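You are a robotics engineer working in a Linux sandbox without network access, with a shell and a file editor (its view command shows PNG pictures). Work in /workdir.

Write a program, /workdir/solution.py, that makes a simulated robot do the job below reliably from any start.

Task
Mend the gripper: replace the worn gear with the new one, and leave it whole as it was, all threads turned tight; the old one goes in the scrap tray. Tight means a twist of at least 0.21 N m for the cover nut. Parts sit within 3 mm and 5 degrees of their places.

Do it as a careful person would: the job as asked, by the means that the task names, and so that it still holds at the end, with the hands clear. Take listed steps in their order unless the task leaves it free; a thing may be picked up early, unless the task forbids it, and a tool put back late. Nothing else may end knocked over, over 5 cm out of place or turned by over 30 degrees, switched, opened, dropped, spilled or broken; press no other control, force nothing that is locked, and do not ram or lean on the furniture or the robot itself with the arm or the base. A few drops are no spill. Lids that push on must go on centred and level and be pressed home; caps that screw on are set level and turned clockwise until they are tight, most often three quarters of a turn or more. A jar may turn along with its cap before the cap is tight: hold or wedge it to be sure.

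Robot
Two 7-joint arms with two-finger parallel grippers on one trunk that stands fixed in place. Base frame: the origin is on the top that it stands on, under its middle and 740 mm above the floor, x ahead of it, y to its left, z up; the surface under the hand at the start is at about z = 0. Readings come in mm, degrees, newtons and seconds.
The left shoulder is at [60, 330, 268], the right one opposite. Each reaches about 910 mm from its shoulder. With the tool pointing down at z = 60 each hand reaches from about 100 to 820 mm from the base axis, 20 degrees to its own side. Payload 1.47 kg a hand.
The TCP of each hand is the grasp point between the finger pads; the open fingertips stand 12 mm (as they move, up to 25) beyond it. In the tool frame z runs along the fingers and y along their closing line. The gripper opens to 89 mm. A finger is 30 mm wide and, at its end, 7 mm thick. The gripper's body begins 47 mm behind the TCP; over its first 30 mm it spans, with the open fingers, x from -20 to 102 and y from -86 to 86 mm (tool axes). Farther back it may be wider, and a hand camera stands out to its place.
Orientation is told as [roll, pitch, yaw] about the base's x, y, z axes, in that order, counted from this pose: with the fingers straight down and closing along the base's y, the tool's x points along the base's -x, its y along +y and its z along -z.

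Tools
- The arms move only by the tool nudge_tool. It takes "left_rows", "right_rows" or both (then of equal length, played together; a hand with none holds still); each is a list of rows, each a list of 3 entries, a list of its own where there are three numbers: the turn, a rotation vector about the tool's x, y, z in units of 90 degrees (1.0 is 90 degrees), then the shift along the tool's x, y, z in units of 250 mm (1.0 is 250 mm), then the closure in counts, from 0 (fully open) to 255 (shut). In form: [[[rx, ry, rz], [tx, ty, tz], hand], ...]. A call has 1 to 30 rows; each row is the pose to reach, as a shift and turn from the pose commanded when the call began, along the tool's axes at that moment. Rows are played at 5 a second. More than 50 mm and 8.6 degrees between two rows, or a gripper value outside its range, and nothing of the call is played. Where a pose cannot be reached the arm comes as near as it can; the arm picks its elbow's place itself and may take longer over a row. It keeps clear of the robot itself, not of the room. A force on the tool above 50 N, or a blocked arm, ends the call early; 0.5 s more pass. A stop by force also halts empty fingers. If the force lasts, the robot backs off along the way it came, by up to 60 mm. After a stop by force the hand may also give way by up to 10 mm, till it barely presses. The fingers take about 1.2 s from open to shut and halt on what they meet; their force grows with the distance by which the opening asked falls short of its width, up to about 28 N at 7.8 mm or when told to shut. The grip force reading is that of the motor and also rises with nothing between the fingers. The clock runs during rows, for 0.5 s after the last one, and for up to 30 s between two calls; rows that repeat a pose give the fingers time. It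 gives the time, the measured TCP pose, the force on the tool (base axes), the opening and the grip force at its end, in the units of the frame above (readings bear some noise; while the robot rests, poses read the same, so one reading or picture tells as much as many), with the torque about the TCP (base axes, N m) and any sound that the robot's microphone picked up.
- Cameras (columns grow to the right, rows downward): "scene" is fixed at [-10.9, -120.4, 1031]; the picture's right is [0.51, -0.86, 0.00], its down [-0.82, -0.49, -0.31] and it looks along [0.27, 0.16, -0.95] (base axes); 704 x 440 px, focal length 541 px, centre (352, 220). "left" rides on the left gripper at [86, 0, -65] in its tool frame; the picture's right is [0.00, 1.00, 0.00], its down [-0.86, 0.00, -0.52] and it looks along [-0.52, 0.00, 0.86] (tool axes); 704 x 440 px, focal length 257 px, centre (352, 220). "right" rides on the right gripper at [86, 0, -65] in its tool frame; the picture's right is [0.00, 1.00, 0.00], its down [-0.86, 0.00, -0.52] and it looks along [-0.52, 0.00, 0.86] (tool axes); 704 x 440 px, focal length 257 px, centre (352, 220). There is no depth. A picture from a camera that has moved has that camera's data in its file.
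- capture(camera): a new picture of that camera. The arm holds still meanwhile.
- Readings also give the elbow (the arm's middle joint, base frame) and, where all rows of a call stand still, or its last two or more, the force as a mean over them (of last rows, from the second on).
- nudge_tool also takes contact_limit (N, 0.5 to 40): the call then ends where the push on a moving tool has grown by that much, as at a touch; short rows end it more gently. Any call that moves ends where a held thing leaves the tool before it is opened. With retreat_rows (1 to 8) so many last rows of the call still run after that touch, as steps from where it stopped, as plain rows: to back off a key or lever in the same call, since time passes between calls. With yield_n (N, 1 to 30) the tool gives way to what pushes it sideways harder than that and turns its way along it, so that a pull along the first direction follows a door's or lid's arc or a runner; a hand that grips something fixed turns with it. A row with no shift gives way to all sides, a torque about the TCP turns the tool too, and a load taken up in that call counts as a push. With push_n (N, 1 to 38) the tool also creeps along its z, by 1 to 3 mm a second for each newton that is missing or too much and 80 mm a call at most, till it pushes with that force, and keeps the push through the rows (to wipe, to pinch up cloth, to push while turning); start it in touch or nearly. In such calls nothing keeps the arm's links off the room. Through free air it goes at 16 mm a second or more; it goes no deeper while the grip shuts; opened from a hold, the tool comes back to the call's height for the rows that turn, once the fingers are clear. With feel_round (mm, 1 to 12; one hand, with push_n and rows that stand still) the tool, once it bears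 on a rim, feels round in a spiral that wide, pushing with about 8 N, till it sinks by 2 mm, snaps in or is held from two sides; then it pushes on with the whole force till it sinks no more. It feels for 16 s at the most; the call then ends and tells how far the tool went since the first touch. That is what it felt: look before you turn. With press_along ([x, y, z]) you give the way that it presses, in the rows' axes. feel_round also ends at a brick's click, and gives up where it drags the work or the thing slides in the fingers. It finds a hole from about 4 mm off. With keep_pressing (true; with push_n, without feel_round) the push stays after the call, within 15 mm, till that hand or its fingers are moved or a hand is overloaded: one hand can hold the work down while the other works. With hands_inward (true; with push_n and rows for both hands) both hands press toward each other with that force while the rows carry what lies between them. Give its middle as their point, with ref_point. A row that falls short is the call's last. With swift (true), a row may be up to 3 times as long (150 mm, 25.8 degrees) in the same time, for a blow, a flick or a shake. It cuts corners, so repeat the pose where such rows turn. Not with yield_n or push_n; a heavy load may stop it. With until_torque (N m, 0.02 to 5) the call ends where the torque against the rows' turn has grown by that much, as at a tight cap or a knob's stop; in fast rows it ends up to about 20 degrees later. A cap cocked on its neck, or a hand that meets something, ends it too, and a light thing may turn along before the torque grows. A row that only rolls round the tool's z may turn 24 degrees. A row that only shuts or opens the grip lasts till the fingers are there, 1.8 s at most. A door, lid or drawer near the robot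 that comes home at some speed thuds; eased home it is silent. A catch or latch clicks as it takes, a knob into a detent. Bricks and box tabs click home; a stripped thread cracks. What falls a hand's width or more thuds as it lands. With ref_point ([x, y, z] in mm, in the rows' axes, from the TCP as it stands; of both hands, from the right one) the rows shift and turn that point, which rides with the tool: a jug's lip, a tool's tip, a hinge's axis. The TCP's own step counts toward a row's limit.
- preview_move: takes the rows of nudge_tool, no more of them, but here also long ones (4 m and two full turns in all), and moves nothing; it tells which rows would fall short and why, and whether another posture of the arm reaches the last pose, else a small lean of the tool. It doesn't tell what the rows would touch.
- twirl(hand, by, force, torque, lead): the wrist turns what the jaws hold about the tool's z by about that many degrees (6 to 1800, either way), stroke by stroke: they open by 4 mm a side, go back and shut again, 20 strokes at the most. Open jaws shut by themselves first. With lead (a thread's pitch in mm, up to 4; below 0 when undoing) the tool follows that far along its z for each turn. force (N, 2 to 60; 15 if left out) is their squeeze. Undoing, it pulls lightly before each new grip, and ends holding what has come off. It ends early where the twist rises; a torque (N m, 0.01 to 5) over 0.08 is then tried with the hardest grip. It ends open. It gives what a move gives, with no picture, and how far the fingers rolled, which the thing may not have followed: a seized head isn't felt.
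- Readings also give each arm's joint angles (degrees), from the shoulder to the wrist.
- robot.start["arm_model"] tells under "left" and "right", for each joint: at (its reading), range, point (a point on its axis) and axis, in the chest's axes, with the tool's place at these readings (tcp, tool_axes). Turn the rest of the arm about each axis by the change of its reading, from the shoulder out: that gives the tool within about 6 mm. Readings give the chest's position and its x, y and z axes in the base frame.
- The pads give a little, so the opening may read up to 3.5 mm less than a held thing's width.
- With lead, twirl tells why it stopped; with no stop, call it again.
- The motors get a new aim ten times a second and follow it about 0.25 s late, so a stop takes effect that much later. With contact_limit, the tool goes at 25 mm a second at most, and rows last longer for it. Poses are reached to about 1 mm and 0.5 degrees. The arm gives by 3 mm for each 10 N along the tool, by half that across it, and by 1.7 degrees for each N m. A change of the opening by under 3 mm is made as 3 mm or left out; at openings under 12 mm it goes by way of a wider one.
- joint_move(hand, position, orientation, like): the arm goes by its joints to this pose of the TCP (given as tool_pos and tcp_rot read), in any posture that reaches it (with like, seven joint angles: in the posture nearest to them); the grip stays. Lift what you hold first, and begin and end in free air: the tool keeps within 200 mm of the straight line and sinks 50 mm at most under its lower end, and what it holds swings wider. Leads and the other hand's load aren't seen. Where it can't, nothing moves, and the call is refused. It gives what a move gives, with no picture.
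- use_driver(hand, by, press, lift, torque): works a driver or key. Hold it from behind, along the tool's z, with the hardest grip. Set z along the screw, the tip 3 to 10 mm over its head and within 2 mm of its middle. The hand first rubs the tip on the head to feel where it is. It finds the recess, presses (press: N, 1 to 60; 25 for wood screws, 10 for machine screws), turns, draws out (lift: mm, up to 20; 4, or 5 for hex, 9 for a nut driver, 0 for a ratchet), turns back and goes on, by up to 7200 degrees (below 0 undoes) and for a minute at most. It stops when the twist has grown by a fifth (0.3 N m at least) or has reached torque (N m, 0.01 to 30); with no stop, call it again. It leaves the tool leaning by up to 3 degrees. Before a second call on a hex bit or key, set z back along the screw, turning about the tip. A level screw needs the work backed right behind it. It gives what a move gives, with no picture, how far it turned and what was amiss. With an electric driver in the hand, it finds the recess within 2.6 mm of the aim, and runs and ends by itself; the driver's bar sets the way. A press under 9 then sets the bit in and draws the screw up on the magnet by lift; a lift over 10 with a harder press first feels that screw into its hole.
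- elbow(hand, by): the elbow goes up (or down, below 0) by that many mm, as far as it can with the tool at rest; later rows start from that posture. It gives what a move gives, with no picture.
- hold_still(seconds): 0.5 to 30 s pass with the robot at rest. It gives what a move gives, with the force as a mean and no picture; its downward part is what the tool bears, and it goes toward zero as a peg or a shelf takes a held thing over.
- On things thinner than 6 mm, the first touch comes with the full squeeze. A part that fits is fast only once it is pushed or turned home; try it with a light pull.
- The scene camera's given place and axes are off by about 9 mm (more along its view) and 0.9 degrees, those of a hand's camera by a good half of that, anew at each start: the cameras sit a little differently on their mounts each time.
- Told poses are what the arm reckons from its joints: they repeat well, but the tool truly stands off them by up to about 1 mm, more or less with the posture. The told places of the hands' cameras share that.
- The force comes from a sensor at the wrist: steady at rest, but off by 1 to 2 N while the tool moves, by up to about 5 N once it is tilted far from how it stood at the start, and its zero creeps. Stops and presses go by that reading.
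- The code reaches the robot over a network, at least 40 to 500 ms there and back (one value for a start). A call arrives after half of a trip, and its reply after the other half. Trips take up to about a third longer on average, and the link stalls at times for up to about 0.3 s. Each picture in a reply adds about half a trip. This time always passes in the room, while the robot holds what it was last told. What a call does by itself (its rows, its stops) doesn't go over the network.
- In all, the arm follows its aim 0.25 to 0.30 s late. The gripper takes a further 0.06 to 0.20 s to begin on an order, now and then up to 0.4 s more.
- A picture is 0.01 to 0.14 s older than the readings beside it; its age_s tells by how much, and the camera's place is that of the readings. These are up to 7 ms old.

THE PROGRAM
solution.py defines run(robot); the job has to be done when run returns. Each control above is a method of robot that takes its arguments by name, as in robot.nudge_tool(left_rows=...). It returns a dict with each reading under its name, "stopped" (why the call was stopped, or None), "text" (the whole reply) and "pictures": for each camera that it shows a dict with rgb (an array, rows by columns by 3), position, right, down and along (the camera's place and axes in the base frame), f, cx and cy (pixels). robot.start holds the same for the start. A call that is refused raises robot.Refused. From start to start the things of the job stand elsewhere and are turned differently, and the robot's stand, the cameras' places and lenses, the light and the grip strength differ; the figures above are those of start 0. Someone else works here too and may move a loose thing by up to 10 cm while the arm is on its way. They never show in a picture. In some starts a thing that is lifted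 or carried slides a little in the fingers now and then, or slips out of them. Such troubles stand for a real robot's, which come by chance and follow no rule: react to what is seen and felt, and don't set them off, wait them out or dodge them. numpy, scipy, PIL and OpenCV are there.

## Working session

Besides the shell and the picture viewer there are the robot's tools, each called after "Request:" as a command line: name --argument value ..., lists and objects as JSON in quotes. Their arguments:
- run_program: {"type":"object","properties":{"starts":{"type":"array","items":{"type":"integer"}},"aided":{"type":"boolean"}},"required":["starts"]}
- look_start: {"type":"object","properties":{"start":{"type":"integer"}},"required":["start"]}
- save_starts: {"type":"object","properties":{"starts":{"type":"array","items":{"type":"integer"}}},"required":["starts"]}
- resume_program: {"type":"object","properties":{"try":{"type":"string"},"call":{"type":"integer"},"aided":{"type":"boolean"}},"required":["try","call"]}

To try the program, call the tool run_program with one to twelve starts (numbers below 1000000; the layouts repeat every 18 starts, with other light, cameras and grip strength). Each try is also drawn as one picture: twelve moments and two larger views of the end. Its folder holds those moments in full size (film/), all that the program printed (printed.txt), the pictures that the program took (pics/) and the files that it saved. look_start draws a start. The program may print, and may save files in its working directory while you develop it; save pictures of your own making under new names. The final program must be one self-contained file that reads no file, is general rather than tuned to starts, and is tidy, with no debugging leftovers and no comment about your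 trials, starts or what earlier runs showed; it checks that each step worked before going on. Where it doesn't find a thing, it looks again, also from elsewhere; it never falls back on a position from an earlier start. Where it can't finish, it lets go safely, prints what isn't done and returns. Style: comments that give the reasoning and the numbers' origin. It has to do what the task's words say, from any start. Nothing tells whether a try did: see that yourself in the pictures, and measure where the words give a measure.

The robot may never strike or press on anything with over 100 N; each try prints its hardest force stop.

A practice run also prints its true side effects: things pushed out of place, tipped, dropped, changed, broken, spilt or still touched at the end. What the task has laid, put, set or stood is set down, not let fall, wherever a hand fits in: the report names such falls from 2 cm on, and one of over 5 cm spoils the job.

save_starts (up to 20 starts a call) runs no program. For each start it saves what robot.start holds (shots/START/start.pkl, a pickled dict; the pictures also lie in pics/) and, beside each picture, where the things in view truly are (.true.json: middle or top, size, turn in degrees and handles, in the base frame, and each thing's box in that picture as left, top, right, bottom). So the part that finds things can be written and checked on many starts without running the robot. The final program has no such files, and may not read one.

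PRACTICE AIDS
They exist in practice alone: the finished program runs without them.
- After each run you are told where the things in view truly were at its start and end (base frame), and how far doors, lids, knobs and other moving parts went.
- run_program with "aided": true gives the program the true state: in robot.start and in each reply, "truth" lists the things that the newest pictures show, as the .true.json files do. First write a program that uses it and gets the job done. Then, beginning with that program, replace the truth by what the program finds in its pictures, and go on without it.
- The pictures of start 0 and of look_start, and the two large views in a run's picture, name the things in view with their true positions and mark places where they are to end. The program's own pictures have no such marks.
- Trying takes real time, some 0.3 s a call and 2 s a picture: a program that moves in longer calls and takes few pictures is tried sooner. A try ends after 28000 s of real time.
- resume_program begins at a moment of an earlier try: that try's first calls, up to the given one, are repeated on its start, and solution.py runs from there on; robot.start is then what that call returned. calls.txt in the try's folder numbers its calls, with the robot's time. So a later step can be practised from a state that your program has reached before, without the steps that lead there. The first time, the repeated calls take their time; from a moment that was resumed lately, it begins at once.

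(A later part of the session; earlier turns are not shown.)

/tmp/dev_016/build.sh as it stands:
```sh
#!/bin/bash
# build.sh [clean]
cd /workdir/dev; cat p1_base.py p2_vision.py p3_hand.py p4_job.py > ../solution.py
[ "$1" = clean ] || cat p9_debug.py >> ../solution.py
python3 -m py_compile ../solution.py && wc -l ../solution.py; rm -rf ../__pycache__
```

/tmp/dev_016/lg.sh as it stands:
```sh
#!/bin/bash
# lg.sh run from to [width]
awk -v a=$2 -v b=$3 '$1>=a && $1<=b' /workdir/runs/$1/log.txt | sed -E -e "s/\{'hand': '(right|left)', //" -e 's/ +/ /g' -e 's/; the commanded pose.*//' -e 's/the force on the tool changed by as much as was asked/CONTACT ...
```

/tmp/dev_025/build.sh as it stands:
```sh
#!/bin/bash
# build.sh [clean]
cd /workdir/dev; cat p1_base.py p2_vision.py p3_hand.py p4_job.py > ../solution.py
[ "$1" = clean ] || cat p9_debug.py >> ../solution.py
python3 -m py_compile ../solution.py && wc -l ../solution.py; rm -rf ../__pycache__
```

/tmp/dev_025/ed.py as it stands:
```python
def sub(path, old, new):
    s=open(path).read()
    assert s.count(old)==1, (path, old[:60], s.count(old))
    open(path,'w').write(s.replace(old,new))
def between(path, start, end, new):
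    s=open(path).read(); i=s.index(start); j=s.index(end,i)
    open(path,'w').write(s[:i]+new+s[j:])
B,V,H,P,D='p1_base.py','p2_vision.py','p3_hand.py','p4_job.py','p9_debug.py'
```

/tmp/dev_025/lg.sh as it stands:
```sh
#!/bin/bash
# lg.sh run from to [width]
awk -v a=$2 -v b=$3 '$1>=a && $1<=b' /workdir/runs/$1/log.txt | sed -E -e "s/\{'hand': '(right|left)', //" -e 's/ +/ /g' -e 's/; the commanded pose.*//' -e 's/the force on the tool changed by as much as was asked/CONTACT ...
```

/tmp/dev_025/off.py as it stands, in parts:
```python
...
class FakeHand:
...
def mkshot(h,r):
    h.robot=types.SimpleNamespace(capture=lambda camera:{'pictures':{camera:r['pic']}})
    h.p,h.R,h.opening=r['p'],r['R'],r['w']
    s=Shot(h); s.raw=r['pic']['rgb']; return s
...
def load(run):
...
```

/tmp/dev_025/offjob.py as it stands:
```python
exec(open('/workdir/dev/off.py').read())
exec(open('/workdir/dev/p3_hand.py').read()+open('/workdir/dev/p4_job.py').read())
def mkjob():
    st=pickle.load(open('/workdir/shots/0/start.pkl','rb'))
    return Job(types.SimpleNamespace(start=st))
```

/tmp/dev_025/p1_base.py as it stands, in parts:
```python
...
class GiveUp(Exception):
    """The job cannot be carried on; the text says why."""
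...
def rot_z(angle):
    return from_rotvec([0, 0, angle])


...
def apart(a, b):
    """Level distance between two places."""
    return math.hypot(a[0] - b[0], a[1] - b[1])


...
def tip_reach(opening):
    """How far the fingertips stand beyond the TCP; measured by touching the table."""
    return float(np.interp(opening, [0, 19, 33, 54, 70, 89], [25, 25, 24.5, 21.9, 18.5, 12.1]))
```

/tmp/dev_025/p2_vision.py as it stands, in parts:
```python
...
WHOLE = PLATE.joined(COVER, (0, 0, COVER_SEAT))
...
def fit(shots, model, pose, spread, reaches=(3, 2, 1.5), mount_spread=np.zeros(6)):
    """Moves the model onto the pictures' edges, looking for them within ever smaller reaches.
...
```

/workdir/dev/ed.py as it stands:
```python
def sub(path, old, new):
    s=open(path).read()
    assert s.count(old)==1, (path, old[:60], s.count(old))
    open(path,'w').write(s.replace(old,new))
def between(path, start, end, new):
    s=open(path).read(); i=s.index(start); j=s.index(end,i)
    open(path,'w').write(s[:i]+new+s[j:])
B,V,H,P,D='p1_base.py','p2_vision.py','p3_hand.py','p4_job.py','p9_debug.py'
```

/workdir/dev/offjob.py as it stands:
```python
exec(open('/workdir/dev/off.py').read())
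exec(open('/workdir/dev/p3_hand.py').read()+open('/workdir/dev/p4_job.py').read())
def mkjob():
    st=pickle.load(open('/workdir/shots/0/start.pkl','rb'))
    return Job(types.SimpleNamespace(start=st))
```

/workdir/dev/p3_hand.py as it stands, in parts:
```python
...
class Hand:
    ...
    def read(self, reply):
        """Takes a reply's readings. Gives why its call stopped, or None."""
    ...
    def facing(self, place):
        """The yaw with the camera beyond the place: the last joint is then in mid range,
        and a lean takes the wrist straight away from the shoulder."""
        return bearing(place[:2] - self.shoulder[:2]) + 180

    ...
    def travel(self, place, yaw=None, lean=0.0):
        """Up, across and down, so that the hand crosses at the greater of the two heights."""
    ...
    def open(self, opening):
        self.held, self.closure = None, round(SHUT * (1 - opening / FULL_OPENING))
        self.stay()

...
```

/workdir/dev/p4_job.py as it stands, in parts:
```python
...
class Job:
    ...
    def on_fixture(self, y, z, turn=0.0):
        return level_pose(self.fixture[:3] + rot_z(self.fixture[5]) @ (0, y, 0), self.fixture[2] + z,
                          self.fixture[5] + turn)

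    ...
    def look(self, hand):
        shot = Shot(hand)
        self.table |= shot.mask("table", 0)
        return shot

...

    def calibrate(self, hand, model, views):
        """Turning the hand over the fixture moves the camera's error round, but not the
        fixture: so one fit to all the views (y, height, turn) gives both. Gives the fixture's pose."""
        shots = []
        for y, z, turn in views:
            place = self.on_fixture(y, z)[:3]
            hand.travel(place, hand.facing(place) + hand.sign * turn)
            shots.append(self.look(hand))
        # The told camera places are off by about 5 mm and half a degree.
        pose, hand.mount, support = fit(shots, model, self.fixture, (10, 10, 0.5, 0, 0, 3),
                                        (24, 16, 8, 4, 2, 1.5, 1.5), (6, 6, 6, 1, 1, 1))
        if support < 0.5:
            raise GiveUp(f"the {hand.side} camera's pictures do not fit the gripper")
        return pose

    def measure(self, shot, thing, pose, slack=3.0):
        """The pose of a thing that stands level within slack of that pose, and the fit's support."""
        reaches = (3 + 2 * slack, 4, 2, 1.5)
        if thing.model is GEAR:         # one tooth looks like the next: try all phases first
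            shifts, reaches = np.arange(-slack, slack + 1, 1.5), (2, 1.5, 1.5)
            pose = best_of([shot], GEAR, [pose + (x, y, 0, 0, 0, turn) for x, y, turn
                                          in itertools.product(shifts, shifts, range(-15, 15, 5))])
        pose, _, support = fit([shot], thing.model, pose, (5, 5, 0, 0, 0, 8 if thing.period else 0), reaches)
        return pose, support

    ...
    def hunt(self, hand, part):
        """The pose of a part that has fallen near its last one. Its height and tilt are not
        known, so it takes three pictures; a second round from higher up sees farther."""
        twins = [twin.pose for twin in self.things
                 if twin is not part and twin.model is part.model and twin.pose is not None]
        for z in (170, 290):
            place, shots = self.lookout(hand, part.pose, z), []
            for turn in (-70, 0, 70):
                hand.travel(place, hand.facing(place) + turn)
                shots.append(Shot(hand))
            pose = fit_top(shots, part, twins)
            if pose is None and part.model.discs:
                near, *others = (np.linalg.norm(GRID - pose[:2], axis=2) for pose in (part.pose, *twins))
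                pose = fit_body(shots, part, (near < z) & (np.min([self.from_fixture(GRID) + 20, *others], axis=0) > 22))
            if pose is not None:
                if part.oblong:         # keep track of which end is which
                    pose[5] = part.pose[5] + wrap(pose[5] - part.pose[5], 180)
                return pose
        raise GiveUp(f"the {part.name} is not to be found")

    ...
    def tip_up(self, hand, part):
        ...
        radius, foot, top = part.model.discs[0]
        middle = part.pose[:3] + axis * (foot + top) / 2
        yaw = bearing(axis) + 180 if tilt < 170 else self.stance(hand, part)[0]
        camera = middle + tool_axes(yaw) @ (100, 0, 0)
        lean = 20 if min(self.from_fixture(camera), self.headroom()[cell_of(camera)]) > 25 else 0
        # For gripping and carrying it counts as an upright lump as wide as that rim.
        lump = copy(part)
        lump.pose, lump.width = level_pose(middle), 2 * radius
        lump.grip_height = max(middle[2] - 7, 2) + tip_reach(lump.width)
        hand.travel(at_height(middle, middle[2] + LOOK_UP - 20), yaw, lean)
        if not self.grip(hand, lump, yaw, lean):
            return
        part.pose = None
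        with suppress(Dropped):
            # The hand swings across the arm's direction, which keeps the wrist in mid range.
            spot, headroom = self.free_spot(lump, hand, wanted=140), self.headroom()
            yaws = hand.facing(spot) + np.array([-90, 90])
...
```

View /workdir/runs/025_start33/film.png

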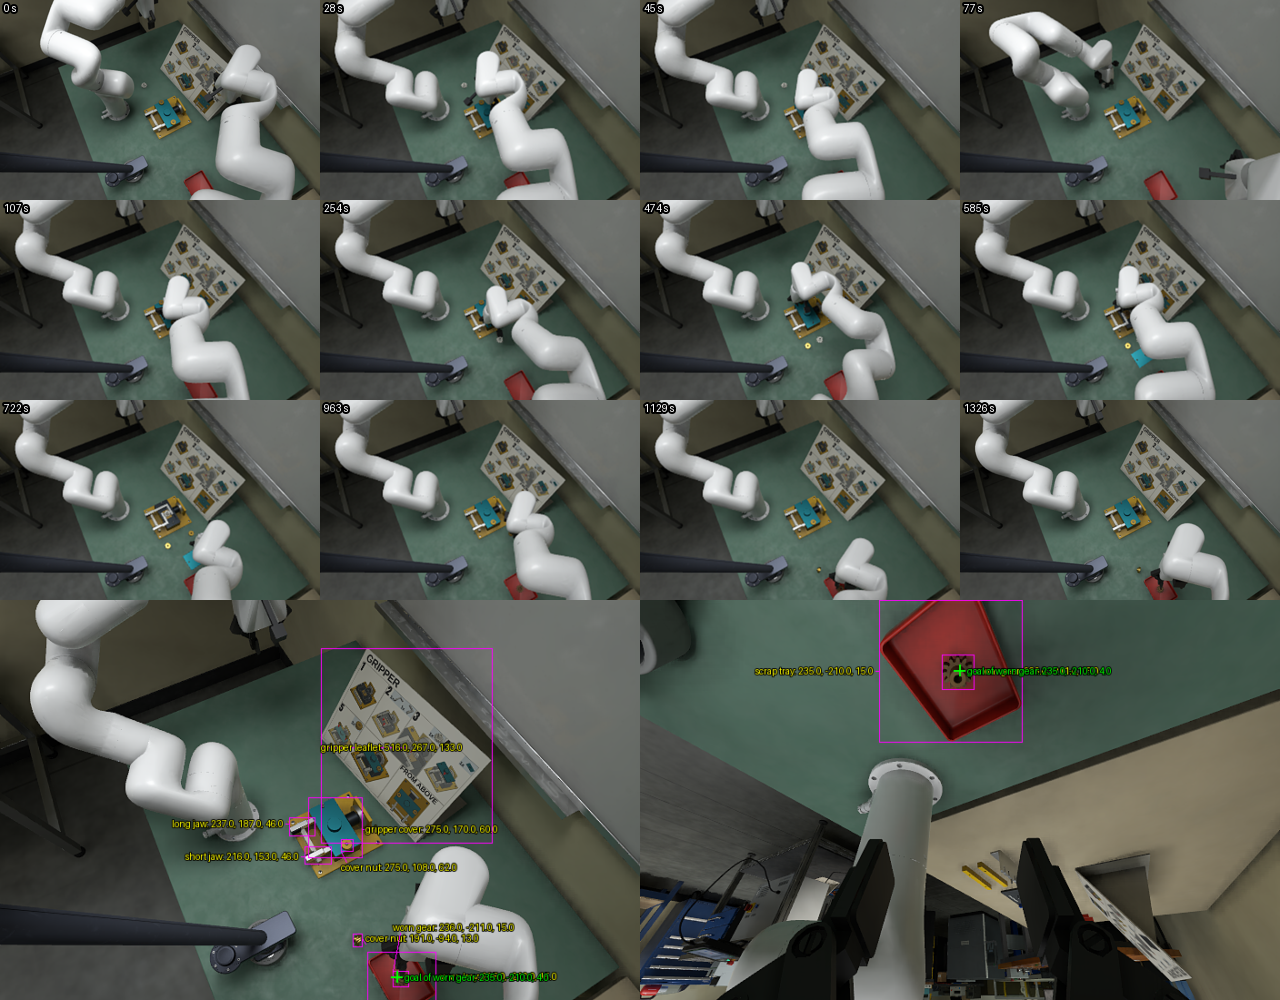

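```bash
cd /workdir; grep -h "fit (shot.*,.*,.*,.*) \['WHOLE'\]" runs/02[0-5]*/log.txt | sed -E "s/.*\] d (\[[^]]*\]).*(sup [0-9.]*)(.*)/\2 \1 \3/" | tr -s ' ' | sort | head -50; grep -h "fit (shot.*,.*,.*) \['PLATE'\]" runs/02[0-5]*/log.txt | sed -E "s/.*\] d (\[[^]]*\]).*(sup [0-9.]*)(.*)/\2 \1 \3/" | tr -s ' ' | sort | head -12
```

```text
sup 0.25 [-13.03 -7.08 0.03 0. 0. -1.64] [-7.03 -1.11 2.45 -0.59 0.42 1.12]
sup 0.66 [5.76 0.19 0.01 0. 0. 0.19] [-5.11 3.03 3.51 0.03 -0.7 0.2 ]
sup 0.71 [ 1.13 -5.97 -0.03 0. 0. 0.11] [ 1.06 -0.29 -0.12 -0.09 -0.28 0.04]
sup 0.71 [ 3.5 -5.27 0.02 0. 0. -0.53] [-1.8 -4.43 4.52 -0.18 -0.16 0.57]
sup 0.72 [-0.35 3.74 -0.04 0. 0. 0.09] [-9.1 -3.52 -8.6 -0.07 0.45 0.68]
sup 0.73 [ 5.78 2.72 -0.02 0. 0. 0.41] [ 3.85 0.35 -6.12 0.21 0.08 0.24]
sup 0.73 [-3.07 -2.96 0.03 0. 0. -0.15] [-2.04 0.83 1.36 -0.01 -0.44 -0.05]
sup 0.74 [ 5.03 -1.59 -0.05 0. 0. 0.01] [ 4.02 0.62 -4.55 -0.45 0.52 0.12]
sup 0.74 [-0.43 -0.54 0. 0. 0. 0.36] [-5.02 -0.17 -2.72 0.62 0.03 -0.38]
sup 0.75 [ 3.07 -4.6 0.04 0. 0. -0.41] [-1.69 -4.34 4.6 -0.23 -0.19 0.4 ]
sup 0.76 [ 4.87 -0.95 0.03 0. 0. -0.33] [-0.03 5.12 4.81 0.07 0.02 0.37]
sup 0.76 [-5.07 -5.03 0.01 0. 0. -0.15] [ 3.75 -3.85 1.24 -0.68 0.51 -0.31]
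sup 0.76 [2.58 3.21 0.03 0. 0. 0.7 ] [-6.14 -1.66 1.82 -0.42 -0.02 0.43]
sup 0.76 [6.53 2.16 0.06 0. 0. 0.48] [-0.8 2.97 -0.23 0.19 0.08 0.52]
sup 0.77 [ 3.68 -0.79 -0. 0. 0. -0.25] [-1.97 -0.58 -3.93 0.58 0.02 0.75]
sup 0.77 [ 7.97 0.7 -0.03 0. 0. 0.31] [-4.08 1.11 -2.09 -0.02 0.33 -0.53]
sup 0.77 [-0.71 -1.81 0.01 0. 0. 0.08] [ 0.62 -3.32 3.4 0.52 0.1 -0.34]
sup 0.78 [ 1.59 -1.87 0.01 0. 0. 0.55] [ 0.66 0.45 -2.38 0.14 0.17 0.2 ]
sup 0.78 [ 5.61 6.46 -0.05 0. 0. 0.5 ] [ 3.05 1.75 -8.85 0.23 0.2 -0.06]
sup 0.78 [ 5.91 6.2 -0. 0. 0. 0.49] [ 2.83 1.67 -8.81 0.26 0.18 -0.06]
sup 0.78 [-1.8 0.92 0.01 0. 0. 0.74] [-5.23 5.88 1.51 0.79 0.06 0.24]
sup 0.78 [-10.91 -1.52 0. 0. 0. -0.48] [-4.34 -2.53 -2.18 0.4 -0.35 0.34]
sup 0.78 [1.17 0.02 0.04 0. 0. 0.21] [ 6.84 -9.74 4.81 0.6 -0.21 -0.19]
sup 0.78 [9.81 5.91 0.09 0. 0. 0.43] [ 0.15 1.79 7.32 -0.06 0.24 0.13]
sup 0.79 [ 1.24 -1.16 -0. 0. 0. 0.38] [ 3.43 -0.29 -2.06 -0.89 -0.08 0.43]
sup 0.79 [ 5.62 -0.97 0.02 0. 0. 0.1 ] [-5.48 1.19 2.73 0.07 0.04 0.36]
sup 0.79 [ 6.39 2.64 -0.03 0. 0. 0.35] [ 3.94 0.51 -6.15 0.22 0.03 0.22]
sup 0.79 [ 8.97 -5.64 0.06 0. 0. 0.06] [-5.94 3.9 6.24 -0.18 -0.14 -0.39]
sup 0.79 [-2.08 -9.36 0.02 0. 0. -0.1 ] [-0.05 0.57 1.52 -0.03 -0.65 -0.06]
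sup 0.79 [-2.65 2.89 0.06 0. 0. 0.45] [ 0.18 1.64 3.88 0.18 -0.35 -0.07]
sup 0.79 [-4.82 -2.45 -0.06 0. 0. 0.35] [ 0.4 0.43 -4.81 0.45 -0.07 -0.08]
sup 0.80 [ 1.61 -2.57 0.02 0. 0. 0.58] [ 0.77 0.51 -2.38 0.11 0.13 0.17]
sup 0.80 [ 2.26 6.84 -0.05 0. 0. 0.31] [ 8.6 -3.89 -6.97 -0.23 -0.2 0.61]
sup 0.80 [ 2.77 -0.18 -0.11 0. 0. 0.34] [ 6.64 -1.02 -10.41 -0.01 -0.34 0.11]
sup 0.80 [ 3.34 -4.58 -0.01 0. 0. -0.5 ] [ 1.73 -0.84 -5.61 0.28 0.22 0.25]
sup 0.80 [-1.94 3.59 0.07 0. 0. 0.18] [ 7.17 -4.9 5.65 -0.14 -0.11 -0.45]
sup 0.80 [-3.01 0.26 0.01 0. 0. -0.5 ] [ 2.18 6.84 -4.29 0.03 -0.28 -0.11]
sup 0.80 [-6.42 -0.97 0.06 0. 0. 0.19] [-3.42 -0.79 5.27 -0.49 0.33 0.2 ]
sup 0.80 [7.75 8.81 0.02 0. 0. 0.64] [-1.55 2.16 0.29 0.45 -0.62 -0.21]
sup 0.81 [ 2.62 -1.07 -0.06 0. 0. 0.01] [ 4.58 3.13 -6.65 0.72 -0.42 0.49]
sup 0.81 [ 3.02 -0.68 -0.07 0. 0. -0.03] [ 4.44 3.18 -6.73 0.76 -0.45 0.48]
sup 0.81 [-1.47 -2.88 0.04 0. 0. 0.09] [ 4.86 -5.35 -1.13 0.04 -0.11 0.03]
sup 0.81 [-2.72 6.01 -0.01 0. 0. -0.33] [ 3.74 -1.47 -5.91 -0.16 -0.05 -0.42]
sup 0.90 [ 1.11 0.47 -0.07 0. 0. -0.17] [ 7.98 0.66 -10.05 -0.66 -0.24 -0.2 ]
sup 0.96 [-0.9 -0.12 -0.05 0. 0. -0.06] [ 1.19 3.54 -6.99 -0.15 -0.41 -0.4 ]
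sup 0.97 [ 0.19 0.34 0.04 0. 0. -0.1 ] [-1.05 -1.51 5.75 0.2 -0.14 -0.03]
sup 0.98 [-0.11 0.49 -0.05 0. 0. -0.32] [-1.56 -4.08 -7.22 0.17 0.04 0.11]
sup 0.98 [-0.2 0.37 -0.05 0. 0. -0.44] [-1.75 -4.05 -7.34 0.23 0.02 0.15]
sup 0.98 [-0.35 -0.09 0.02 0. 0. -0.19] [-5.52 -1.14 2.9 0.07 -0.03 0. ]
sup 0.99 [ 0.01 -0.54 0.05 0. 0. -0.12] [-0.36 -5.6 6.91 -1.05 -0.45 -0. ]
sup 0.99 [ 0.01 0.84 -0.01 0. 0. -0.05] [ 4.92 -0.48 -1.3 0.04 -0.26 -0.1 ]
sup 0.99 [ 0.05 -0.57 0.04 0. 0. -0.28] [-4.59 0.8 5.46 -0.32 -0.03 -0.11]
sup 0.99 [ 0.1 0.47 -0.02 0. 0. 0.32] [-1. 1.04 -2.54 -0.5 -0.25 -0.09]
sup 0.99 [ 0.13 0.17 -0.04 0. 0. -0.34] [ 2.31 -0.34 -5.61 0.05 0.42 0.22]
sup 0.99 [ 0.2 -0.12 -0.04 0. 0. -0.59] [ 1.58 1.54 -6.18 0.05 -0.06 -0.18]
```

```bash
cd /workdir; nproc; cat > /tmp/t9.py <<'E'
exec(open('/workdir/dev/offjob.py').read())
import multiprocessing as mp, os
cv2.setNumThreads(1)
def loadcal(run,ctx):
    d='/workdir/runs/'+run
    rec=pickle.load(open(d+'/rec.pkl','rb'))
    files=sorted(f for f in glob.glob(d+'/pics/*.png') if '/000_' not in f)
    out=[];h=None
    for r,f in zip(rec,files):
        if r['ctx']!=ctx: continue
        r['pic']['rgb']=cv2.imread(f)[...,::-1].copy()
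        if h is None:
            h=FakeHand(r['side']); h.table_tint=r['tint']; h.camera_place,h.camera_axes=r['cam']
        s=mkshot(h,r); s.r=r; out.append(s)
    return out
def one(run):
    S=loadcal(run,['survey','calibrate'])
    f0=S[0].r['fixture']; true=np.array([round((f0[0]-25)/50)*50+25,round((f0[1]-20)/50)*50+20]) if abs(f0[5])<20 else np.array([322,-74.3])
    res=[]
    t=time.time()
    for rad in (0,10,16,22):
        ok=0
        for a in range(0,360,90):
            st=f0.copy(); st[:2]=true+rot_z(a+30)[:2,0]*rad
            p,m,s=fit(S,WHOLE,st,(10,10,.5,0,0,3),(24,16,8,4,2,1.5,1.5),(6,6,6,1,1,1))
            ok+=apart(p,true)<1.2 and s>0.6
            if not rad: ok*=4; s0=s; m0=m; break
        res.append(ok)
    return run,res,round(s0,2),m0,round((time.time()-t)/13,2)
runs=[os.path.basename(d) for d in sorted(glob.glob('/workdir/runs/02[25]_*'))]
with mp.Pool(4) as p:
    for r in p.imap(one,runs): print(*r)
E
OMP_NUM_THREADS=1 python3 /tmp/t9.py
```

```text
2
022_start18 [0, 0, 0, 0] 0.04 [-13.42   8.54  10.15   0.29  -1.03  -1.34] 0.3
022_start19 [0, 0, 0, 0] 0.75 [-5.02 -0.17 -2.71  0.62  0.03 -0.39] 0.43
022_start20 [0, 0, 0, 0] 0.07 [-11.24  -2.12   6.32   3.84   0.62   2.1 ] 0.36
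022_start21 [0, 0, 0, 0] 0.08 [-14.88 -21.62  12.02   1.34   3.08   2.79] 0.35
022_start22 [np.int64(4), np.int64(4), np.int64(4), np.int64(4)] 0.73 [-2.04  0.83  1.36 -0.01 -0.44 -0.05] 0.43
022_start23 [0, 0, 0, 0] 0.07 [-6.18 -7.81 23.37  0.3   1.43  0.29] 0.34
022_start24 [0, 0, 0, 0] 0.06 [-14.15  -9.46  24.13  -0.36   0.74   1.51] 0.35
022_start25 [np.int64(4), np.int64(4), np.int64(4), np.int64(2)] 0.8 [ 7.18 -4.89  5.66 -0.14 -0.11 -0.45] 0.44
022_start26 [np.int64(4), np.int64(4), np.int64(4), np.int64(3)] 0.77 [-4.08  1.11 -2.09 -0.02  0.33 -0.53] 0.45
022_start27 [np.int64(4), np.int64(4), np.int64(4), np.int64(3)] 0.76 [-0.03  5.11  4.81  0.07  0.02  0.37] 0.43
022_start28 [np.int64(4), np.int64(4), np.int64(4), np.int64(4)] 0.79 [ 0.18  1.64  3.88  0.18 -0.35 -0.07] 0.44
022_start29 [0, 0, 0, 0] 0.04 [-13.94   3.5   13.65   1.35  -0.45  -1.  ] 0.34
025_start30 [0, 0, 0, 0] 0.04 [-14.52   2.66  13.9    0.99  -0.28  -0.85] 0.33
025_start31 [np.int64(4), np.int64(4), np.int64(4), np.int64(4)] 0.79 [ 0.4   0.43 -4.81  0.45 -0.08 -0.08] 0.43
025_start32 [np.int64(4), np.int64(4), np.int64(4), np.int64(1)] 0.81 [-10.29   2.74   1.99  -0.44   0.5   -0.02] 0.42
025_start33 [np.int64(4), np.int64(4), np.int64(4), np.int64(4)] 0.76 [-0.81  2.97 -0.23  0.19  0.08  0.52] 0.43
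025_start34 [np.int64(4), np.int64(4), np.int64(4), np.int64(4)] 0.8 [ 2.18  6.84 -4.29  0.03 -0.27 -0.11] 0.44
025_start35 [np.int64(4), np.int64(4), np.int64(4), np.int64(3)] 0.78 [-4.34 -2.52 -2.18  0.4  -0.35  0.34] 0.44
025_start36 [0, 0, 0, 0] 0.05 [ 0.86 -9.39 15.42 -1.1   0.52 -0.59] 0.33
025_start37 [np.int64(4), np.int64(4), np.int64(4), np.int64(3)] 0.67 [-5.11  3.04  3.51  0.03 -0.7   0.2 ] 0.41
025_start38 [np.int64(4), np.int64(4), np.int64(4), np.int64(3)] 0.78 [-5.94  3.9   6.23 -0.17 -0.14 -0.39] 0.45
025_start39 [np.int64(4), np.int64(4), np.int64(4), np.int64(3)] 0.81 [ 3.74 -1.47 -5.91 -0.16 -0.05 -0.42] 0.45
025_start40 [np.int64(4), np.int64(4), np.int64(4), np.int64(4)] 0.77 [-1.96 -0.59 -3.93  0.58  0.02  0.75] 0.41
025_start41 [0, 0, 0, 0] 0.07 [-1.74 -9.18 17.67  0.14  1.49  1.49] 0.34
```

```bash
cd /workdir/dev; python3 - <<'E'
exec(open('ed.py').read())
between(P,"    def calibrate(self","    def measure(self",'''    def calibrate(self, hand, model, views):
        """Turning the hand over the fixture moves the camera's error round, but not the
        fixture: so one fit to all the views (y, height, turn) gives both. Gives the fixture's pose."""
        # The told camera places are off by about 5 mm and half a degree. From high up that
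        # misplaces the fixture by up to 25 mm, while a fit finds home from 15 mm off.
        guesses = [self.fixture + (x, y, 0, 0, 0, 0) for x, y in itertools.product((0, -15, 15), repeat=2)]
        for rise in (0, 40):
            shots = []
            for y, z, turn in views:
                place = self.on_fixture(y, z + rise)[:3]
                hand.travel(place, hand.facing(place) + hand.sign * turn)
                shots.append(self.look(hand))
            fits = [fit(shots, model, guess, (10, 10, 0.5, 0, 0, 3), (24, 16, 8, 4, 2, 1.5, 1.5), (6, 6, 6, 1, 1, 1))
                    for guess in guesses]
            pose, mount, support = max(fits, key=lambda result: result[2])
            if support > model.enough:
                hand.mount = mount
                return pose
        raise GiveUp(f"the {hand.side} camera's pictures do not fit the gripper")

''')
sub(P,'''        twins = [twin.pose for twin in self.things
                 if twin is not part and twin.model is part.model and twin.pose is not None]
''','''        twins = [twin.pose for twin in self.things if twin is not part and twin.pose is not None
                 and (twin.model is part.model or twin.colour == part.colour)]
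''')
sub(P,"lump.grip_height = max(middle[2] - 7, 2) + tip_reach(lump.width)","lump.grip_height = max(middle[2] - 11, 2) + tip_reach(lump.width)")
E
./build.sh; dev=1; cd ..; dev/lg.sh 025_start33 125 150 | cut -c1-200 | grep -v "^ *[0-9]* [0-9.]* >" ; dev/lg.sh 025_start41 148 160 | grep -v "\. nudge" | cut -c1-200
```

```text
1417 ../solution.py
 125 633.4 fit (shot125) ['GEAR'] [270.82 30.07 0. 0. 0. 189.6 ] d [-0.68 0.07 0. 0. 0. -0.4 ] sup 0.85 
 125 633.4 < spot [270.82 30.07 0. 0. 0. 189.6 ]
 125 633.4 < find True
 126 636.0 . nudge r 2r p [271.2, 30.4, 115.2] [-0.1, 0.0, -120.2] w 38.4 g 0.0 F [0.1, 0.9, 0.2] Tz 0.01 e 561 q [8, 0, 51, 137, 0, 43, 0] 
 127 637.7 . nudge r 4r p [270.3, 30.0, 66.8] [-0.1, 0.0, -120.1] w 38.4 g 0.1 F [0.0, 0.5, 0.3] Tz 0.01 e 551 q [10, 10, 48, 139, -12, 35, 9] 
 128 639.9 . nudge r 7r {'contact_limit': 8} p [271.3, 30.1, 37.2] [-0.1, 0.0, -120.2] w 38.4 g 0.1 F [-0.4, 0.7, 0.0] Tz 0.01 e 539 q [12, 16, 45, 139, -22, 31, 16] 
 128 639.9 < reach_for True
 129 641.8 . nudge r 2r p [271.3, 30.0, 37.2] [-0.1, 0.0, -120.2] w 17.9 g 23.3 F [-0.4, 0.7, 0.3] Tz 0.01 e 539 q [12, 16, 45, 139, -22, 31, 16] 
 129 641.8 < grip True
 130 643.6 . nudge r 4r p [270.8, 29.5, 75.8] [-0.1, 0.0, -120.2] w 17.6 g 22.7 F [0.1, 0.7, -0.2] Tz 0.01 e 553 q [8, 8, 52, 139, -11, 36, 8] 
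 131 646.6 . nudge r 11r p [274.8, 171.0, 120.4] [0.5, 0.0, -100.1] w 17.6 g 23.3 F [0.0, 0.6, 0.1] Tz 0.0 e 506 q [25, 29, 47, 107, -27, 55, 5] 
 132 646.6 fit (shot132) ['GEAR'] [ 274.62 169.9 82.85 1.87 -0.4 -150.79] d [-0.47 -0.87 -0.35 1.97 0.19 -0.49] sup 0.53 
 132 646.6 < sits_in_hand True
 132 646.6 fit (shot132) ['PLATE'] [274.65 170.23 0.06 0. 0. 0.09] d [-0.11 -0.35 0. 0. 0. 0.04] sup 0.87 
 133 649.4 . nudge r 7r {'contact_limit': 5} p [274.6, 170.0, 105.0] [0.0, 0.2, -100.1] w 17.6 g 23.0 F [0.1, 0.8, 0.4] Tz 0.01 e 502 q [26, 31, 46, 108, -28, 53, 5] 
 134 650.8 . nudge r 3r {'contact_limit': 5} p [275.0, 170.0, 101.4] [0.0, 0.2, -100.1] w 17.6 g 23.2 F [0.4, 0.6, 0.5] Tz 0.01 e 501 q [26, 31, 46, 108, -28, 53, 6] 
 135 652.0 . nudge r 2r {'contact_limit': 5} p [274.6, 170.2, 99.4] [0.0, 0.2, -100.1] w 17.6 g 22.9 F [0.3, 0.5, 0.3] Tz 0.0 e 500 q [26, 31, 46, 108, -28, 52, 6] 
 136 654.9 . nudge r 16r {'contact_limit': 3.5} p [274.3, 170.5, 85.1] [0.0, 0.2, -100.1] w 17.6 g 23.4 F [0.3, 0.3, 0.8] Tz 0.01 e 493 q [26, 33, 46, 108, -30, 51, 7] stop@10: CONTACT
 136 654.9 < lower 8.84
 137 661.7 . nudge r 2r {'push_n': 6, 'feel_round': 3} p [274.9, 169.6, 85.4] [-0.3, 1.0, -99.8] w 17.2 g 22.8 F [0.4, 1.1, 0.7] Tz 0.0 e 495 q [25, 33, 46, 110, -30, 50, 6] the right tool went since 
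 137 661.7 < insert False
 138 664.0 . nudge r 7r {'contact_limit': 15} p [275.0, 169.3, 101.8] [-0.3, 0.9, -99.8] w 17.2 g 23.0 F [0.0, 0.3, 0.0] Tz 0.01 e 501 q [24, 31, 48, 109, -28, 52, 5] 
 138 664.0 < free_spot [ 270. 36. 0. 0. 0. -150.]
 139 666.2 . nudge r 3r p [275.1, 169.7, 121.2] [-0.3, 0.9, -99.8] w 17.2 g 23.1 F [0.1, 0.7, -0.2] Tz 0.01 e 507 q [23, 29, 49, 108, -26, 54, 4] 
 140 669.2 . nudge r 11r p [269.8, 36.3, 75.6] [-0.1, -0.4, -119.6] w 17.2 g 23.8 F [0.1, 0.6, 0.3] Tz 0.01 e 551 q [8, 10, 52, 138, -13, 37, 10] 
 141 671.3 . nudge r 6r {'contact_limit': 5} p [269.6, 35.9, 50.7] [-0.1, 0.0, -119.7] w 17.2 g 22.2 F [0.1, 0.8, 0.1] Tz 0.01 e 543 q [11, 15, 48, 138, -20, 34, 14] 
 142 674.1 . nudge r 11r {'contact_limit': 3.5} p [270.5, 36.3, 37.0] [-0.1, 0.0, -119.7] w 17.2 g 23.2 F [0.0, 0.4, 0.8] Tz 0.0 e 537 q [13, 17, 46, 138, -23, 32, 17] stop@10: CONTACT
 142 674.1 < lower -0.20
 143 675.8 . nudge r 2r p [270.5, 36.3, 36.9] [-0.1, 0.0, -119.7] w 37.6 g 0.1 F [0.1, 0.4, 0.3] Tz 0.01 e 537 q [13, 17, 46, 138, -23, 32, 17] 
 144 677.6 . nudge r 5r p [269.9, 36.3, 114.8] [-0.1, 0.0, -119.7] w 37.6 g 0.1 F [0.1, 0.7, 0.2] Tz 0.0 e 560 q [5, 1, 55, 136, -2, 43, 1] 
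 145 679.0 . nudge r 2r p [269.8, 36.5, 114.7] [0.4, 0.0, -120.2] w 37.6 g 0.2 F [0.1, 0.8, 0.2] Tz 0.0 e 560 q [5, 2, 55, 136, -2, 43, 2] 
 146 679.0 fit (shot146) ['GEAR'] [270.25 36.11 0. 0. 0. 87.53] d [-0.46 -0.07 0. 0. 0. -1.5 ] sup 0.90 
 146 679.0 < spot [270.25 36.11 0. 0. 0. 87.53]
 146 679.0 < find True
 147 680.9 . nudge r 2r p [269.9, 36.4, 114.7] [0.4, 0.0, -120.2] w 37.6 g 0.0 F [0.2, 0.7, 0.1] Tz 0.0 e 560 q [5, 2, 55, 136, -2, 43, 2] 
 148 682.5 . nudge r 4r p [270.3, 36.1, 66.9] [-0.1, -0.2, -120.3] w 37.6 g 0.1 F [0.3, 0.8, 0.2] Tz 0.0 e 548 q [8, 12, 51, 138, -15, 36, 12] 
 149 684.7 . nudge r 7r {'contact_limit': 8} p [270.1, 35.7, 36.9] [-0.1, -0.2, -120.2] w 37.6 g 0.1 F [0.4, 0.4, 0.4] Tz 0.01 e 537 q [12, 17, 46, 138, -23, 32, 17] 
 149 684.7 < reach_for True
 150 686.6 . nudge r 2r p [270.1, 35.7, 36.9] [-0.1, -0.2, -120.3] w 17.2 g 23.1 F [0.3, 0.4, 0.3] Tz 0.01 e 537 q [12, 17, 46, 138, -23, 32, 17] 
 150 686.6 < grip True
 149 634.8 < reach_for True
 150 636.3 < grip True
 150 636.3 > insert (50.00,0.00) 
 150 636.3 > carry (right,[274.93 120.04 49.89 0. 0. 359.98],212.17) 
 153 641.3 > sits_in_hand (shot153) 
 153 641.3 fit (shot153) ['COVER'] [278.21 121.98 82.67 -2.92 -1.25 4.46] d [ 2.67 2.37 -1.13 -2.92 -1.25 4.24] sup 0.16 
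 153 641.3 < sits_in_hand False
 153 641.3 < insert False
 153 641.3 > put_aside (right) 
 153 641.3 > lift_out (right) 
 153 641.3 > lay_down (right,0.00) 
 153 641.3 > free_spot (cover,right,0.00) 
 153 641.3 < free_spot [196. -70. 0. 0. 0. 359.98]
 153 641.3 > carry (right,[196. -70. 0. 0. 0. 359.98],207.92,0.00) 
 155 646.5 > lower (right,0) 
 157 650.0 < lower 5.51
 157 650.0 > let_go (right,cover) 
 159 653.0 > pick (cover) 
 159 653.0 > find (right,cover) 
```

Request:
run_program --starts '[32,33,42,43,44,45,46,47,48,49,50,51]'

```text
start 32: the program ran to its end; ended at 1070 s after 217 calls; force stops 0; side effects: none; picture: runs/026_start32/film.png
truly, at the start (base frame, mm): short jaw middle [316.0, 102.0, 46.0], turned -90.0 degrees; long jaw middle [337.0, 137.0, 46.0], turned -90.0 degrees; new gear middle [268.0, 311.0, 11.0], turned -1.0 degrees; gripper cover middle [375.0, 120.0, 60.0], turned -90.0 degrees; cover nut middle [375.0, 182.0, 63.0], turned -90.0 degrees; cover nut middle [375.0, 58.0, 63.0], turned -90.0 degrees; grip scrap top [335.0, -260.0, 4.0], turned -90.0 degrees; gripper leaflet middle [609.0, 114.0, 133.0], turned -87.0 degrees; scrap tray middle [335.0, -260.0, 15.0], turned -90.0 degrees
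truly, at the end (base frame, mm): short jaw middle [316.0, 102.0, 46.0], turned -90.0 degrees; long jaw middle [337.0, 137.0, 46.0], turned -90.0 degrees; new gear middle [375.0, 120.0, 50.0], turned -30.0 degrees; gripper cover middle [374.0, 120.0, 60.0], turned -90.0 degrees; cover nut middle [375.0, 182.0, 62.0], turned -114.0 degrees; cover nut middle [375.0, 58.0, 62.0], turned -131.0 degrees; gripper leaflet middle [609.0, 114.0, 133.0], turned -87.0 degrees
calls 217 t 1069.7

start 33: the program ran to its end; ended at 1158 s after 226 calls; force stops 0; side effects: none; picture: runs/026_start33/film.png
truly, at the start (base frame, mm): short jaw middle [216.0, 152.0, 46.0], turned -90.0 degrees; long jaw middle [237.0, 187.0, 46.0], turned -90.0 degrees; new gear middle [253.0, 401.0, 11.0], turned 114.0 degrees; gripper cover middle [275.0, 170.0, 60.0], turned -90.0 degrees; cover nut middle [275.0, 232.0, 63.0], turned -90.0 degrees; cover nut middle [275.0, 108.0, 63.0], turned -90.0 degrees; grip scrap top [235.0, -210.0, 4.0], turned -90.0 degrees; gripper leaflet middle [516.0, 267.0, 133.0], turned -82.0 degrees; scrap tray middle [235.0, -210.0, 15.0], turned -90.0 degrees
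truly, at the end (base frame, mm): short jaw middle [216.0, 152.0, 46.0], turned -90.0 degrees; long jaw middle [237.0, 187.0, 46.0], turned -90.0 degrees; new gear middle [275.0, 170.0, 50.0], turned 60.0 degrees; gripper cover middle [275.0, 170.0, 60.0], turned -90.0 degrees; cover nut middle [275.0, 232.0, 62.0], turned -67.0 degrees; cover nut middle [275.0, 108.0, 62.0], turned -138.0 degrees; worn gear middle [236.0, -209.0, 15.0], turned -111.0 degrees; grip scrap top [236.0, -209.0, 4.0], turned -90.0 degrees; gripper leaflet middle [516.0, 267.0, 133.0], turned -82.0 degrees
calls 226 t 1157.9

start 42: the program ran to its end; ended at 488 s after 143 calls; force stops 1, the hardest at 53 N; side effects: none; picture: runs/026_start42/film.png
truly, at the start (base frame, mm): short jaw middle [216.0, 102.0, 46.0], turned -90.0 degrees; long jaw middle [237.0, 137.0, 46.0], turned -90.0 degrees; new gear middle [265.0, 478.0, 11.0], turned -93.0 degrees; gripper cover middle [275.0, 120.0, 60.0], turned -90.0 degrees; cover nut middle [275.0, 182.0, 63.0], turned -90.0 degrees; cover nut middle [275.0, 58.0, 63.0], turned -90.0 degrees; grip scrap top [235.0, -260.0, 4.0], turned -90.0 degrees; gripper leaflet middle [513.0, 62.0, 133.0], turned -81.0 degrees
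truly, at the end (base frame, mm): short jaw middle [216.0, 102.0, 46.0], turned -90.0 degrees; long jaw middle [237.0, 137.0, 46.0], turned -90.0 degrees; new gear middle [284.0, 260.0, 11.0], turned -68.0 degrees; gripper cover middle [275.0, 120.0, 60.0], turned -90.0 degrees; cover nut middle [275.0, 182.0, 63.0], turned -90.0 degrees; cover nut middle [273.0, 14.0, 8.0], turned -113.0 degrees; grip scrap top [235.0, -260.0, 4.0], turned -90.0 degrees; gripper leaflet middle [513.0, 62.0, 133.0], turned -81.0 degrees; scrap tray middle [235.0, -260.0, 15.0], turned -90.0 degrees
Stopped: the right arm's way is not free (stopped in row 3 (right hand): the force on the tool passed its limit at 53 N (the readings are from after the stop); the commanded pose is now the measured one). Not done: take off the first nut, take off the second nut, take off the cover, scrap the worn gear, put in the new gear, check the jaws, put on the cover, screw on the first nut, screw on the second nut.
calls 143 t 488.0

start 43: the program ran to its end; ended at 1191 s after 220 calls; force stops 0; side effects: none; picture: runs/026_start43/film.png
truly, at the start (base frame, mm): short jaw middle [216.0, 102.0, 46.0], turned -90.0 degrees; long jaw middle [237.0, 137.0, 46.0], turned -90.0 degrees; gripper cover middle [275.0, 120.0, 60.0], turned -90.0 degrees; cover nut middle [275.0, 182.0, 63.0], turned -90.0 degrees; cover nut middle [275.0, 58.0, 63.0], turned -90.0 degrees; grip scrap top [235.0, -260.0, 4.0], turned -90.0 degrees; gripper leaflet middle [512.0, -12.0, 133.0], turned -101.0 degrees
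truly, at the end (base frame, mm): short jaw middle [216.0, 102.0, 46.0], turned -90.0 degrees; long jaw middle [237.0, 137.0, 46.0], turned -90.0 degrees; new gear middle [275.0, 120.0, 50.0], turned 150.0 degrees; gripper cover middle [275.0, 120.0, 60.0], turned -90.0 degrees; cover nut middle [275.0, 182.0, 62.0], turned 1.0 degrees; cover nut middle [275.0, 58.0, 62.0], turned 105.0 degrees; worn gear middle [237.0, -260.0, 15.0], turned -130.0 degrees; grip scrap top [235.0, -260.0, 4.0], turned -90.0 degrees; gripper leaflet middle [512.0, -12.0, 133.0], turned -101.0 degrees
calls 220 t 1190.7

start 44: the program ran to its end; ended at 1115 s after 222 calls; force stops 0; side effects: none; picture: runs/026_start44/film.png
truly, at the start (base frame, mm): short jaw middle [216.0, 102.0, 46.0], turned -90.0 degrees; long jaw middle [237.0, 137.0, 46.0], turned -90.0 degrees; new gear middle [272.0, 245.0, 11.0], turned -80.0 degrees; gripper cover middle [275.0, 120.0, 60.0], turned -90.0 degrees; cover nut middle [275.0, 182.0, 63.0], turned -90.0 degrees; cover nut middle [275.0, 58.0, 63.0], turned -90.0 degrees; grip scrap top [235.0, -260.0, 4.0], turned -90.0 degrees; gripper leaflet middle [510.0, 209.0, 133.0], turned -76.0 degrees; scrap tray middle [235.0, -260.0, 15.0], turned -90.0 degrees
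truly, at the end (base frame, mm): short jaw middle [216.0, 103.0, 46.0], turned -89.0 degrees; long jaw middle [237.0, 136.0, 46.0], turned -91.0 degrees; new gear middle [275.0, 120.0, 50.0], turned -96.0 degrees; gripper cover middle [275.0, 120.0, 60.0], turned -91.0 degrees; cover nut middle [275.0, 182.0, 62.0], turned 61.0 degrees; cover nut middle [275.0, 58.0, 62.0], turned -115.0 degrees; worn gear middle [237.0, -260.0, 15.0], turned -123.0 degrees; grip scrap top [235.0, -260.0, 4.0], turned -90.0 degrees; gripper leaflet middle [510.0, 209.0, 133.0], turned -76.0 degrees
calls 222 t 1115.0

start 45: the program ran to its end; ended at 1216 s after 283 calls; force stops 0; side effects: none; picture: runs/026_start45/film.png
truly, at the start (base frame, mm): short jaw middle [316.0, 102.0, 46.0], turned -90.0 degrees; long jaw middle [337.0, 137.0, 46.0], turned -90.0 degrees; new gear middle [256.0, 338.0, 11.0], turned 20.0 degrees; gripper cover middle [375.0, 120.0, 60.0], turned -90.0 degrees; cover nut middle [375.0, 182.0, 63.0], turned -90.0 degrees; cover nut middle [375.0, 58.0, 63.0], turned -90.0 degrees; grip scrap top [335.0, -260.0, 4.0], turned -90.0 degrees; gripper leaflet middle [604.0, 234.0, 133.0], turned -74.0 degrees; scrap tray middle [335.0, -260.0, 15.0], turned -90.0 degrees
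truly, at the end (base frame, mm): short jaw middle [316.0, 102.0, 46.0], turned -90.0 degrees; long jaw middle [337.0, 138.0, 46.0], turned -90.0 degrees; new gear middle [375.0, 120.0, 50.0], turned -30.0 degrees; gripper cover middle [375.0, 120.0, 60.0], turned -90.0 degrees; cover nut middle [375.0, 182.0, 62.0], turned 56.0 degrees; cover nut middle [375.0, 58.0, 62.0], turned -133.0 degrees; worn gear middle [335.0, -260.0, 15.0], turned -130.0 degrees; grip scrap top [335.0, -260.0, 4.0], turned -90.0 degrees; gripper leaflet middle [604.0, 234.0, 133.0], turned -74.0 degrees
calls 283 t 1216.4

start 46: the program ran to its end; ended at 1164 s after 245 calls; force stops 0; side effects: none; picture: runs/026_start46/film.png
truly, at the start (base frame, mm): short jaw middle [216.0, 102.0, 46.0], turned -90.0 degrees; long jaw middle [237.0, 137.0, 46.0], turned -90.0 degrees; new gear middle [365.0, 341.0, 11.0], turned 43.0 degrees; gripper cover middle [275.0, 120.0, 60.0], turned -90.0 degrees; cover nut middle [275.0, 182.0, 63.0], turned -90.0 degrees; cover nut middle [275.0, 58.0, 63.0], turned -90.0 degrees; grip scrap top [235.0, -260.0, 4.0], turned -90.0 degrees; gripper leaflet middle [548.0, 56.0, 133.0], turned -85.0 degrees
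truly, at the end (base frame, mm): short jaw middle [216.0, 102.0, 46.0], turned -90.0 degrees; long jaw middle [237.0, 137.0, 46.0], turned -90.0 degrees; new gear middle [275.0, 120.0, 50.0], turned 90.0 degrees; gripper cover middle [275.0, 120.0, 60.0], turned -90.0 degrees; cover nut middle [275.0, 182.0, 62.0], turned -130.0 degrees; cover nut middle [275.0, 58.0, 62.0], turned -75.0 degrees; worn gear middle [236.0, -260.0, 15.0], turned -131.0 degrees; gripper leaflet middle [548.0, 56.0, 133.0], turned -85.0 degrees
calls 245 t 1163.9

start 47: the program ran to its end; ended at 1201 s after 274 calls; force stops 0; side effects: none; picture: runs/026_start47/film.png
truly, at the start (base frame, mm): short jaw middle [316.0, 103.0, 46.0], turned -90.0 degrees; long jaw middle [336.0, 137.0, 46.0], turned -90.0 degrees; new gear middle [201.0, 129.0, 11.0], turned 149.0 degrees; gripper cover middle [375.0, 120.0, 60.0], turned -90.0 degrees; cover nut middle [375.0, 182.0, 63.0], turned -90.0 degrees; cover nut middle [375.0, 58.0, 63.0], turned -90.0 degrees; grip scrap top [335.0, -260.0, 4.0], turned -90.0 degrees; gripper leaflet middle [612.0, 53.0, 133.0], turned -94.0 degrees; scrap tray middle [335.0, -260.0, 15.0], turned -90.0 degrees
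truly, at the end (base frame, mm): short jaw middle [316.0, 103.0, 46.0], turned -90.0 degrees; long jaw middle [336.0, 137.0, 46.0], turned -90.0 degrees; new gear middle [375.0, 120.0, 50.0], turned 60.0 degrees; gripper cover middle [375.0, 120.0, 60.0], turned -90.0 degrees; cover nut middle [375.0, 182.0, 62.0], turned -151.0 degrees; cover nut middle [375.0, 58.0, 62.0], turned -103.0 degrees; gripper leaflet middle [612.0, 53.0, 133.0], turned -94.0 degrees
calls 274 t 1200.5

start 48: the program ran to its end; ended at 1049 s after 213 calls; force stops 0; side effects: none; picture: runs/026_start48/film.png
truly, at the start (base frame, mm): short jaw middle [316.0, 102.0, 46.0], turned -90.0 degrees; long jaw middle [337.0, 137.0, 46.0], turned -90.0 degrees; new gear middle [397.0, 278.0, 11.0], turned 144.0 degrees; gripper cover middle [375.0, 120.0, 60.0], turned -90.0 degrees; cover nut middle [375.0, 182.0, 63.0], turned -90.0 degrees; cover nut middle [375.0, 58.0, 63.0], turned -90.0 degrees; grip scrap top [335.0, -260.0, 4.0], turned -90.0 degrees; gripper leaflet middle [590.0, 6.0, 133.0], turned -110.0 degrees; scrap tray middle [335.0, -260.0, 15.0], turned -90.0 degrees
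truly, at the end (base frame, mm): short jaw middle [316.0, 102.0, 46.0], turned -90.0 degrees; long jaw middle [337.0, 137.0, 46.0], turned -90.0 degrees; new gear middle [375.0, 120.0, 50.0], turned 150.0 degrees; gripper cover middle [375.0, 120.0, 60.0], turned -90.0 degrees; cover nut middle [375.0, 182.0, 62.0], turned -113.0 degrees; cover nut middle [375.0, 58.0, 62.0], turned -131.0 degrees; worn gear middle [334.0, -260.0, 15.0], turned -130.0 degrees; grip scrap top [335.0, -260.0, 4.0], turned -90.0 degrees; gripper leaflet middle [590.0, 6.0, 133.0], turned -110.0 degrees
calls 213 t 1048.7

start 49: the program ran to its end; ended at 1075 s after 216 calls; force stops 0; side effects: none; picture: runs/026_start49/film.png
truly, at the start (base frame, mm): short jaw middle [166.0, 152.0, 46.0], turned -90.0 degrees; long jaw middle [187.0, 187.0, 46.0], turned -90.0 degrees; gripper cover middle [225.0, 170.0, 60.0], turned -90.0 degrees; cover nut middle [225.0, 232.0, 63.0], turned -90.0 degrees; cover nut middle [225.0, 108.0, 63.0], turned -90.0 degrees; grip scrap top [185.0, -210.0, 4.0], turned -90.0 degrees; gripper leaflet middle [440.0, 273.0, 133.0], turned -81.0 degrees
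truly, at the end (base frame, mm): short jaw middle [166.0, 152.0, 46.0], turned -90.0 degrees; long jaw middle [187.0, 187.0, 46.0], turned -90.0 degrees; new gear middle [225.0, 170.0, 50.0], turned 90.0 degrees; gripper cover middle [225.0, 170.0, 60.0], turned -90.0 degrees; cover nut middle [225.0, 232.0, 62.0], turned 83.0 degrees; cover nut middle [225.0, 108.0, 62.0], turned -131.0 degrees; worn gear middle [186.0, -211.0, 15.0], turned -118.0 degrees; grip scrap top [185.0, -210.0, 4.0], turned -90.0 degrees; gripper leaflet middle [440.0, 273.0, 133.0], turned -81.0 degrees
calls 216 t 1074.5

start 50: the program ran to its end; ended at 1084 s after 229 calls; force stops 0; side effects: none; picture: runs/026_start50/film.png
truly, at the start (base frame, mm): short jaw middle [316.0, 102.0, 46.0], turned -90.0 degrees; long jaw middle [337.0, 137.0, 46.0], turned -90.0 degrees; new gear middle [268.0, 311.0, 11.0], turned -1.0 degrees; gripper cover middle [375.0, 120.0, 60.0], turned -90.0 degrees; cover nut middle [375.0, 182.0, 63.0], turned -90.0 degrees; cover nut middle [375.0, 58.0, 63.0], turned -90.0 degrees; grip scrap top [335.0, -260.0, 4.0], turned -90.0 degrees; gripper leaflet middle [609.0, 114.0, 133.0], turned -87.0 degrees; scrap tray middle [335.0, -260.0, 15.0], turned -90.0 degrees
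truly, at the end (base frame, mm): short jaw middle [316.0, 102.0, 46.0], turned -90.0 degrees; long jaw middle [337.0, 137.0, 46.0], turned -90.0 degrees; new gear middle [375.0, 120.0, 50.0], turned -30.0 degrees; gripper cover middle [375.0, 120.0, 60.0], turned -90.0 degrees; cover nut middle [375.0, 182.0, 62.0], turned -143.0 degrees; cover nut middle [375.0, 58.0, 62.0], turned -132.0 degrees; worn gear middle [334.0, -260.0, 15.0], turned -131.0 degrees; grip scrap top [335.0, -260.0, 4.0], turned -90.0 degrees; gripper leaflet middle [609.0, 114.0, 133.0], turned -87.0 degrees
calls 229 t 1083.6

start 51: the program ran to its end; ended at 1167 s after 255 calls; force stops 0; side effects: none; picture: runs/026_start51/film.png
truly, at the start (base frame, mm): short jaw middle [216.0, 152.0, 46.0], turned -90.0 degrees; long jaw middle [237.0, 187.0, 46.0], turned -90.0 degrees; new gear middle [253.0, 401.0, 11.0], turned 114.0 degrees; gripper cover middle [275.0, 170.0, 60.0], turned -90.0 degrees; cover nut middle [275.0, 232.0, 63.0], turned -90.0 degrees; cover nut middle [275.0, 108.0, 63.0], turned -90.0 degrees; gripper leaflet middle [516.0, 267.0, 133.0], turned -82.0 degrees
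truly, at the end (base frame, mm): short jaw middle [216.0, 153.0, 46.0], turned -90.0 degrees; long jaw middle [237.0, 187.0, 46.0], turned -90.0 degrees; new gear middle [275.0, 170.0, 50.0], turned 29.0 degrees; gripper cover middle [275.0, 170.0, 60.0], turned -90.0 degrees; cover nut middle [275.0, 232.0, 62.0], turned -106.0 degrees; cover nut middle [275.0, 108.0, 62.0], turned -144.0 degrees; worn gear middle [235.0, -210.0, 15.0], turned -121.0 degrees; grip scrap top [235.0, -209.0, 4.0], turned -90.0 degrees; gripper leaflet middle [516.0, 267.0, 133.0], turned -82.0 degrees
calls 255 t 1167.0
```

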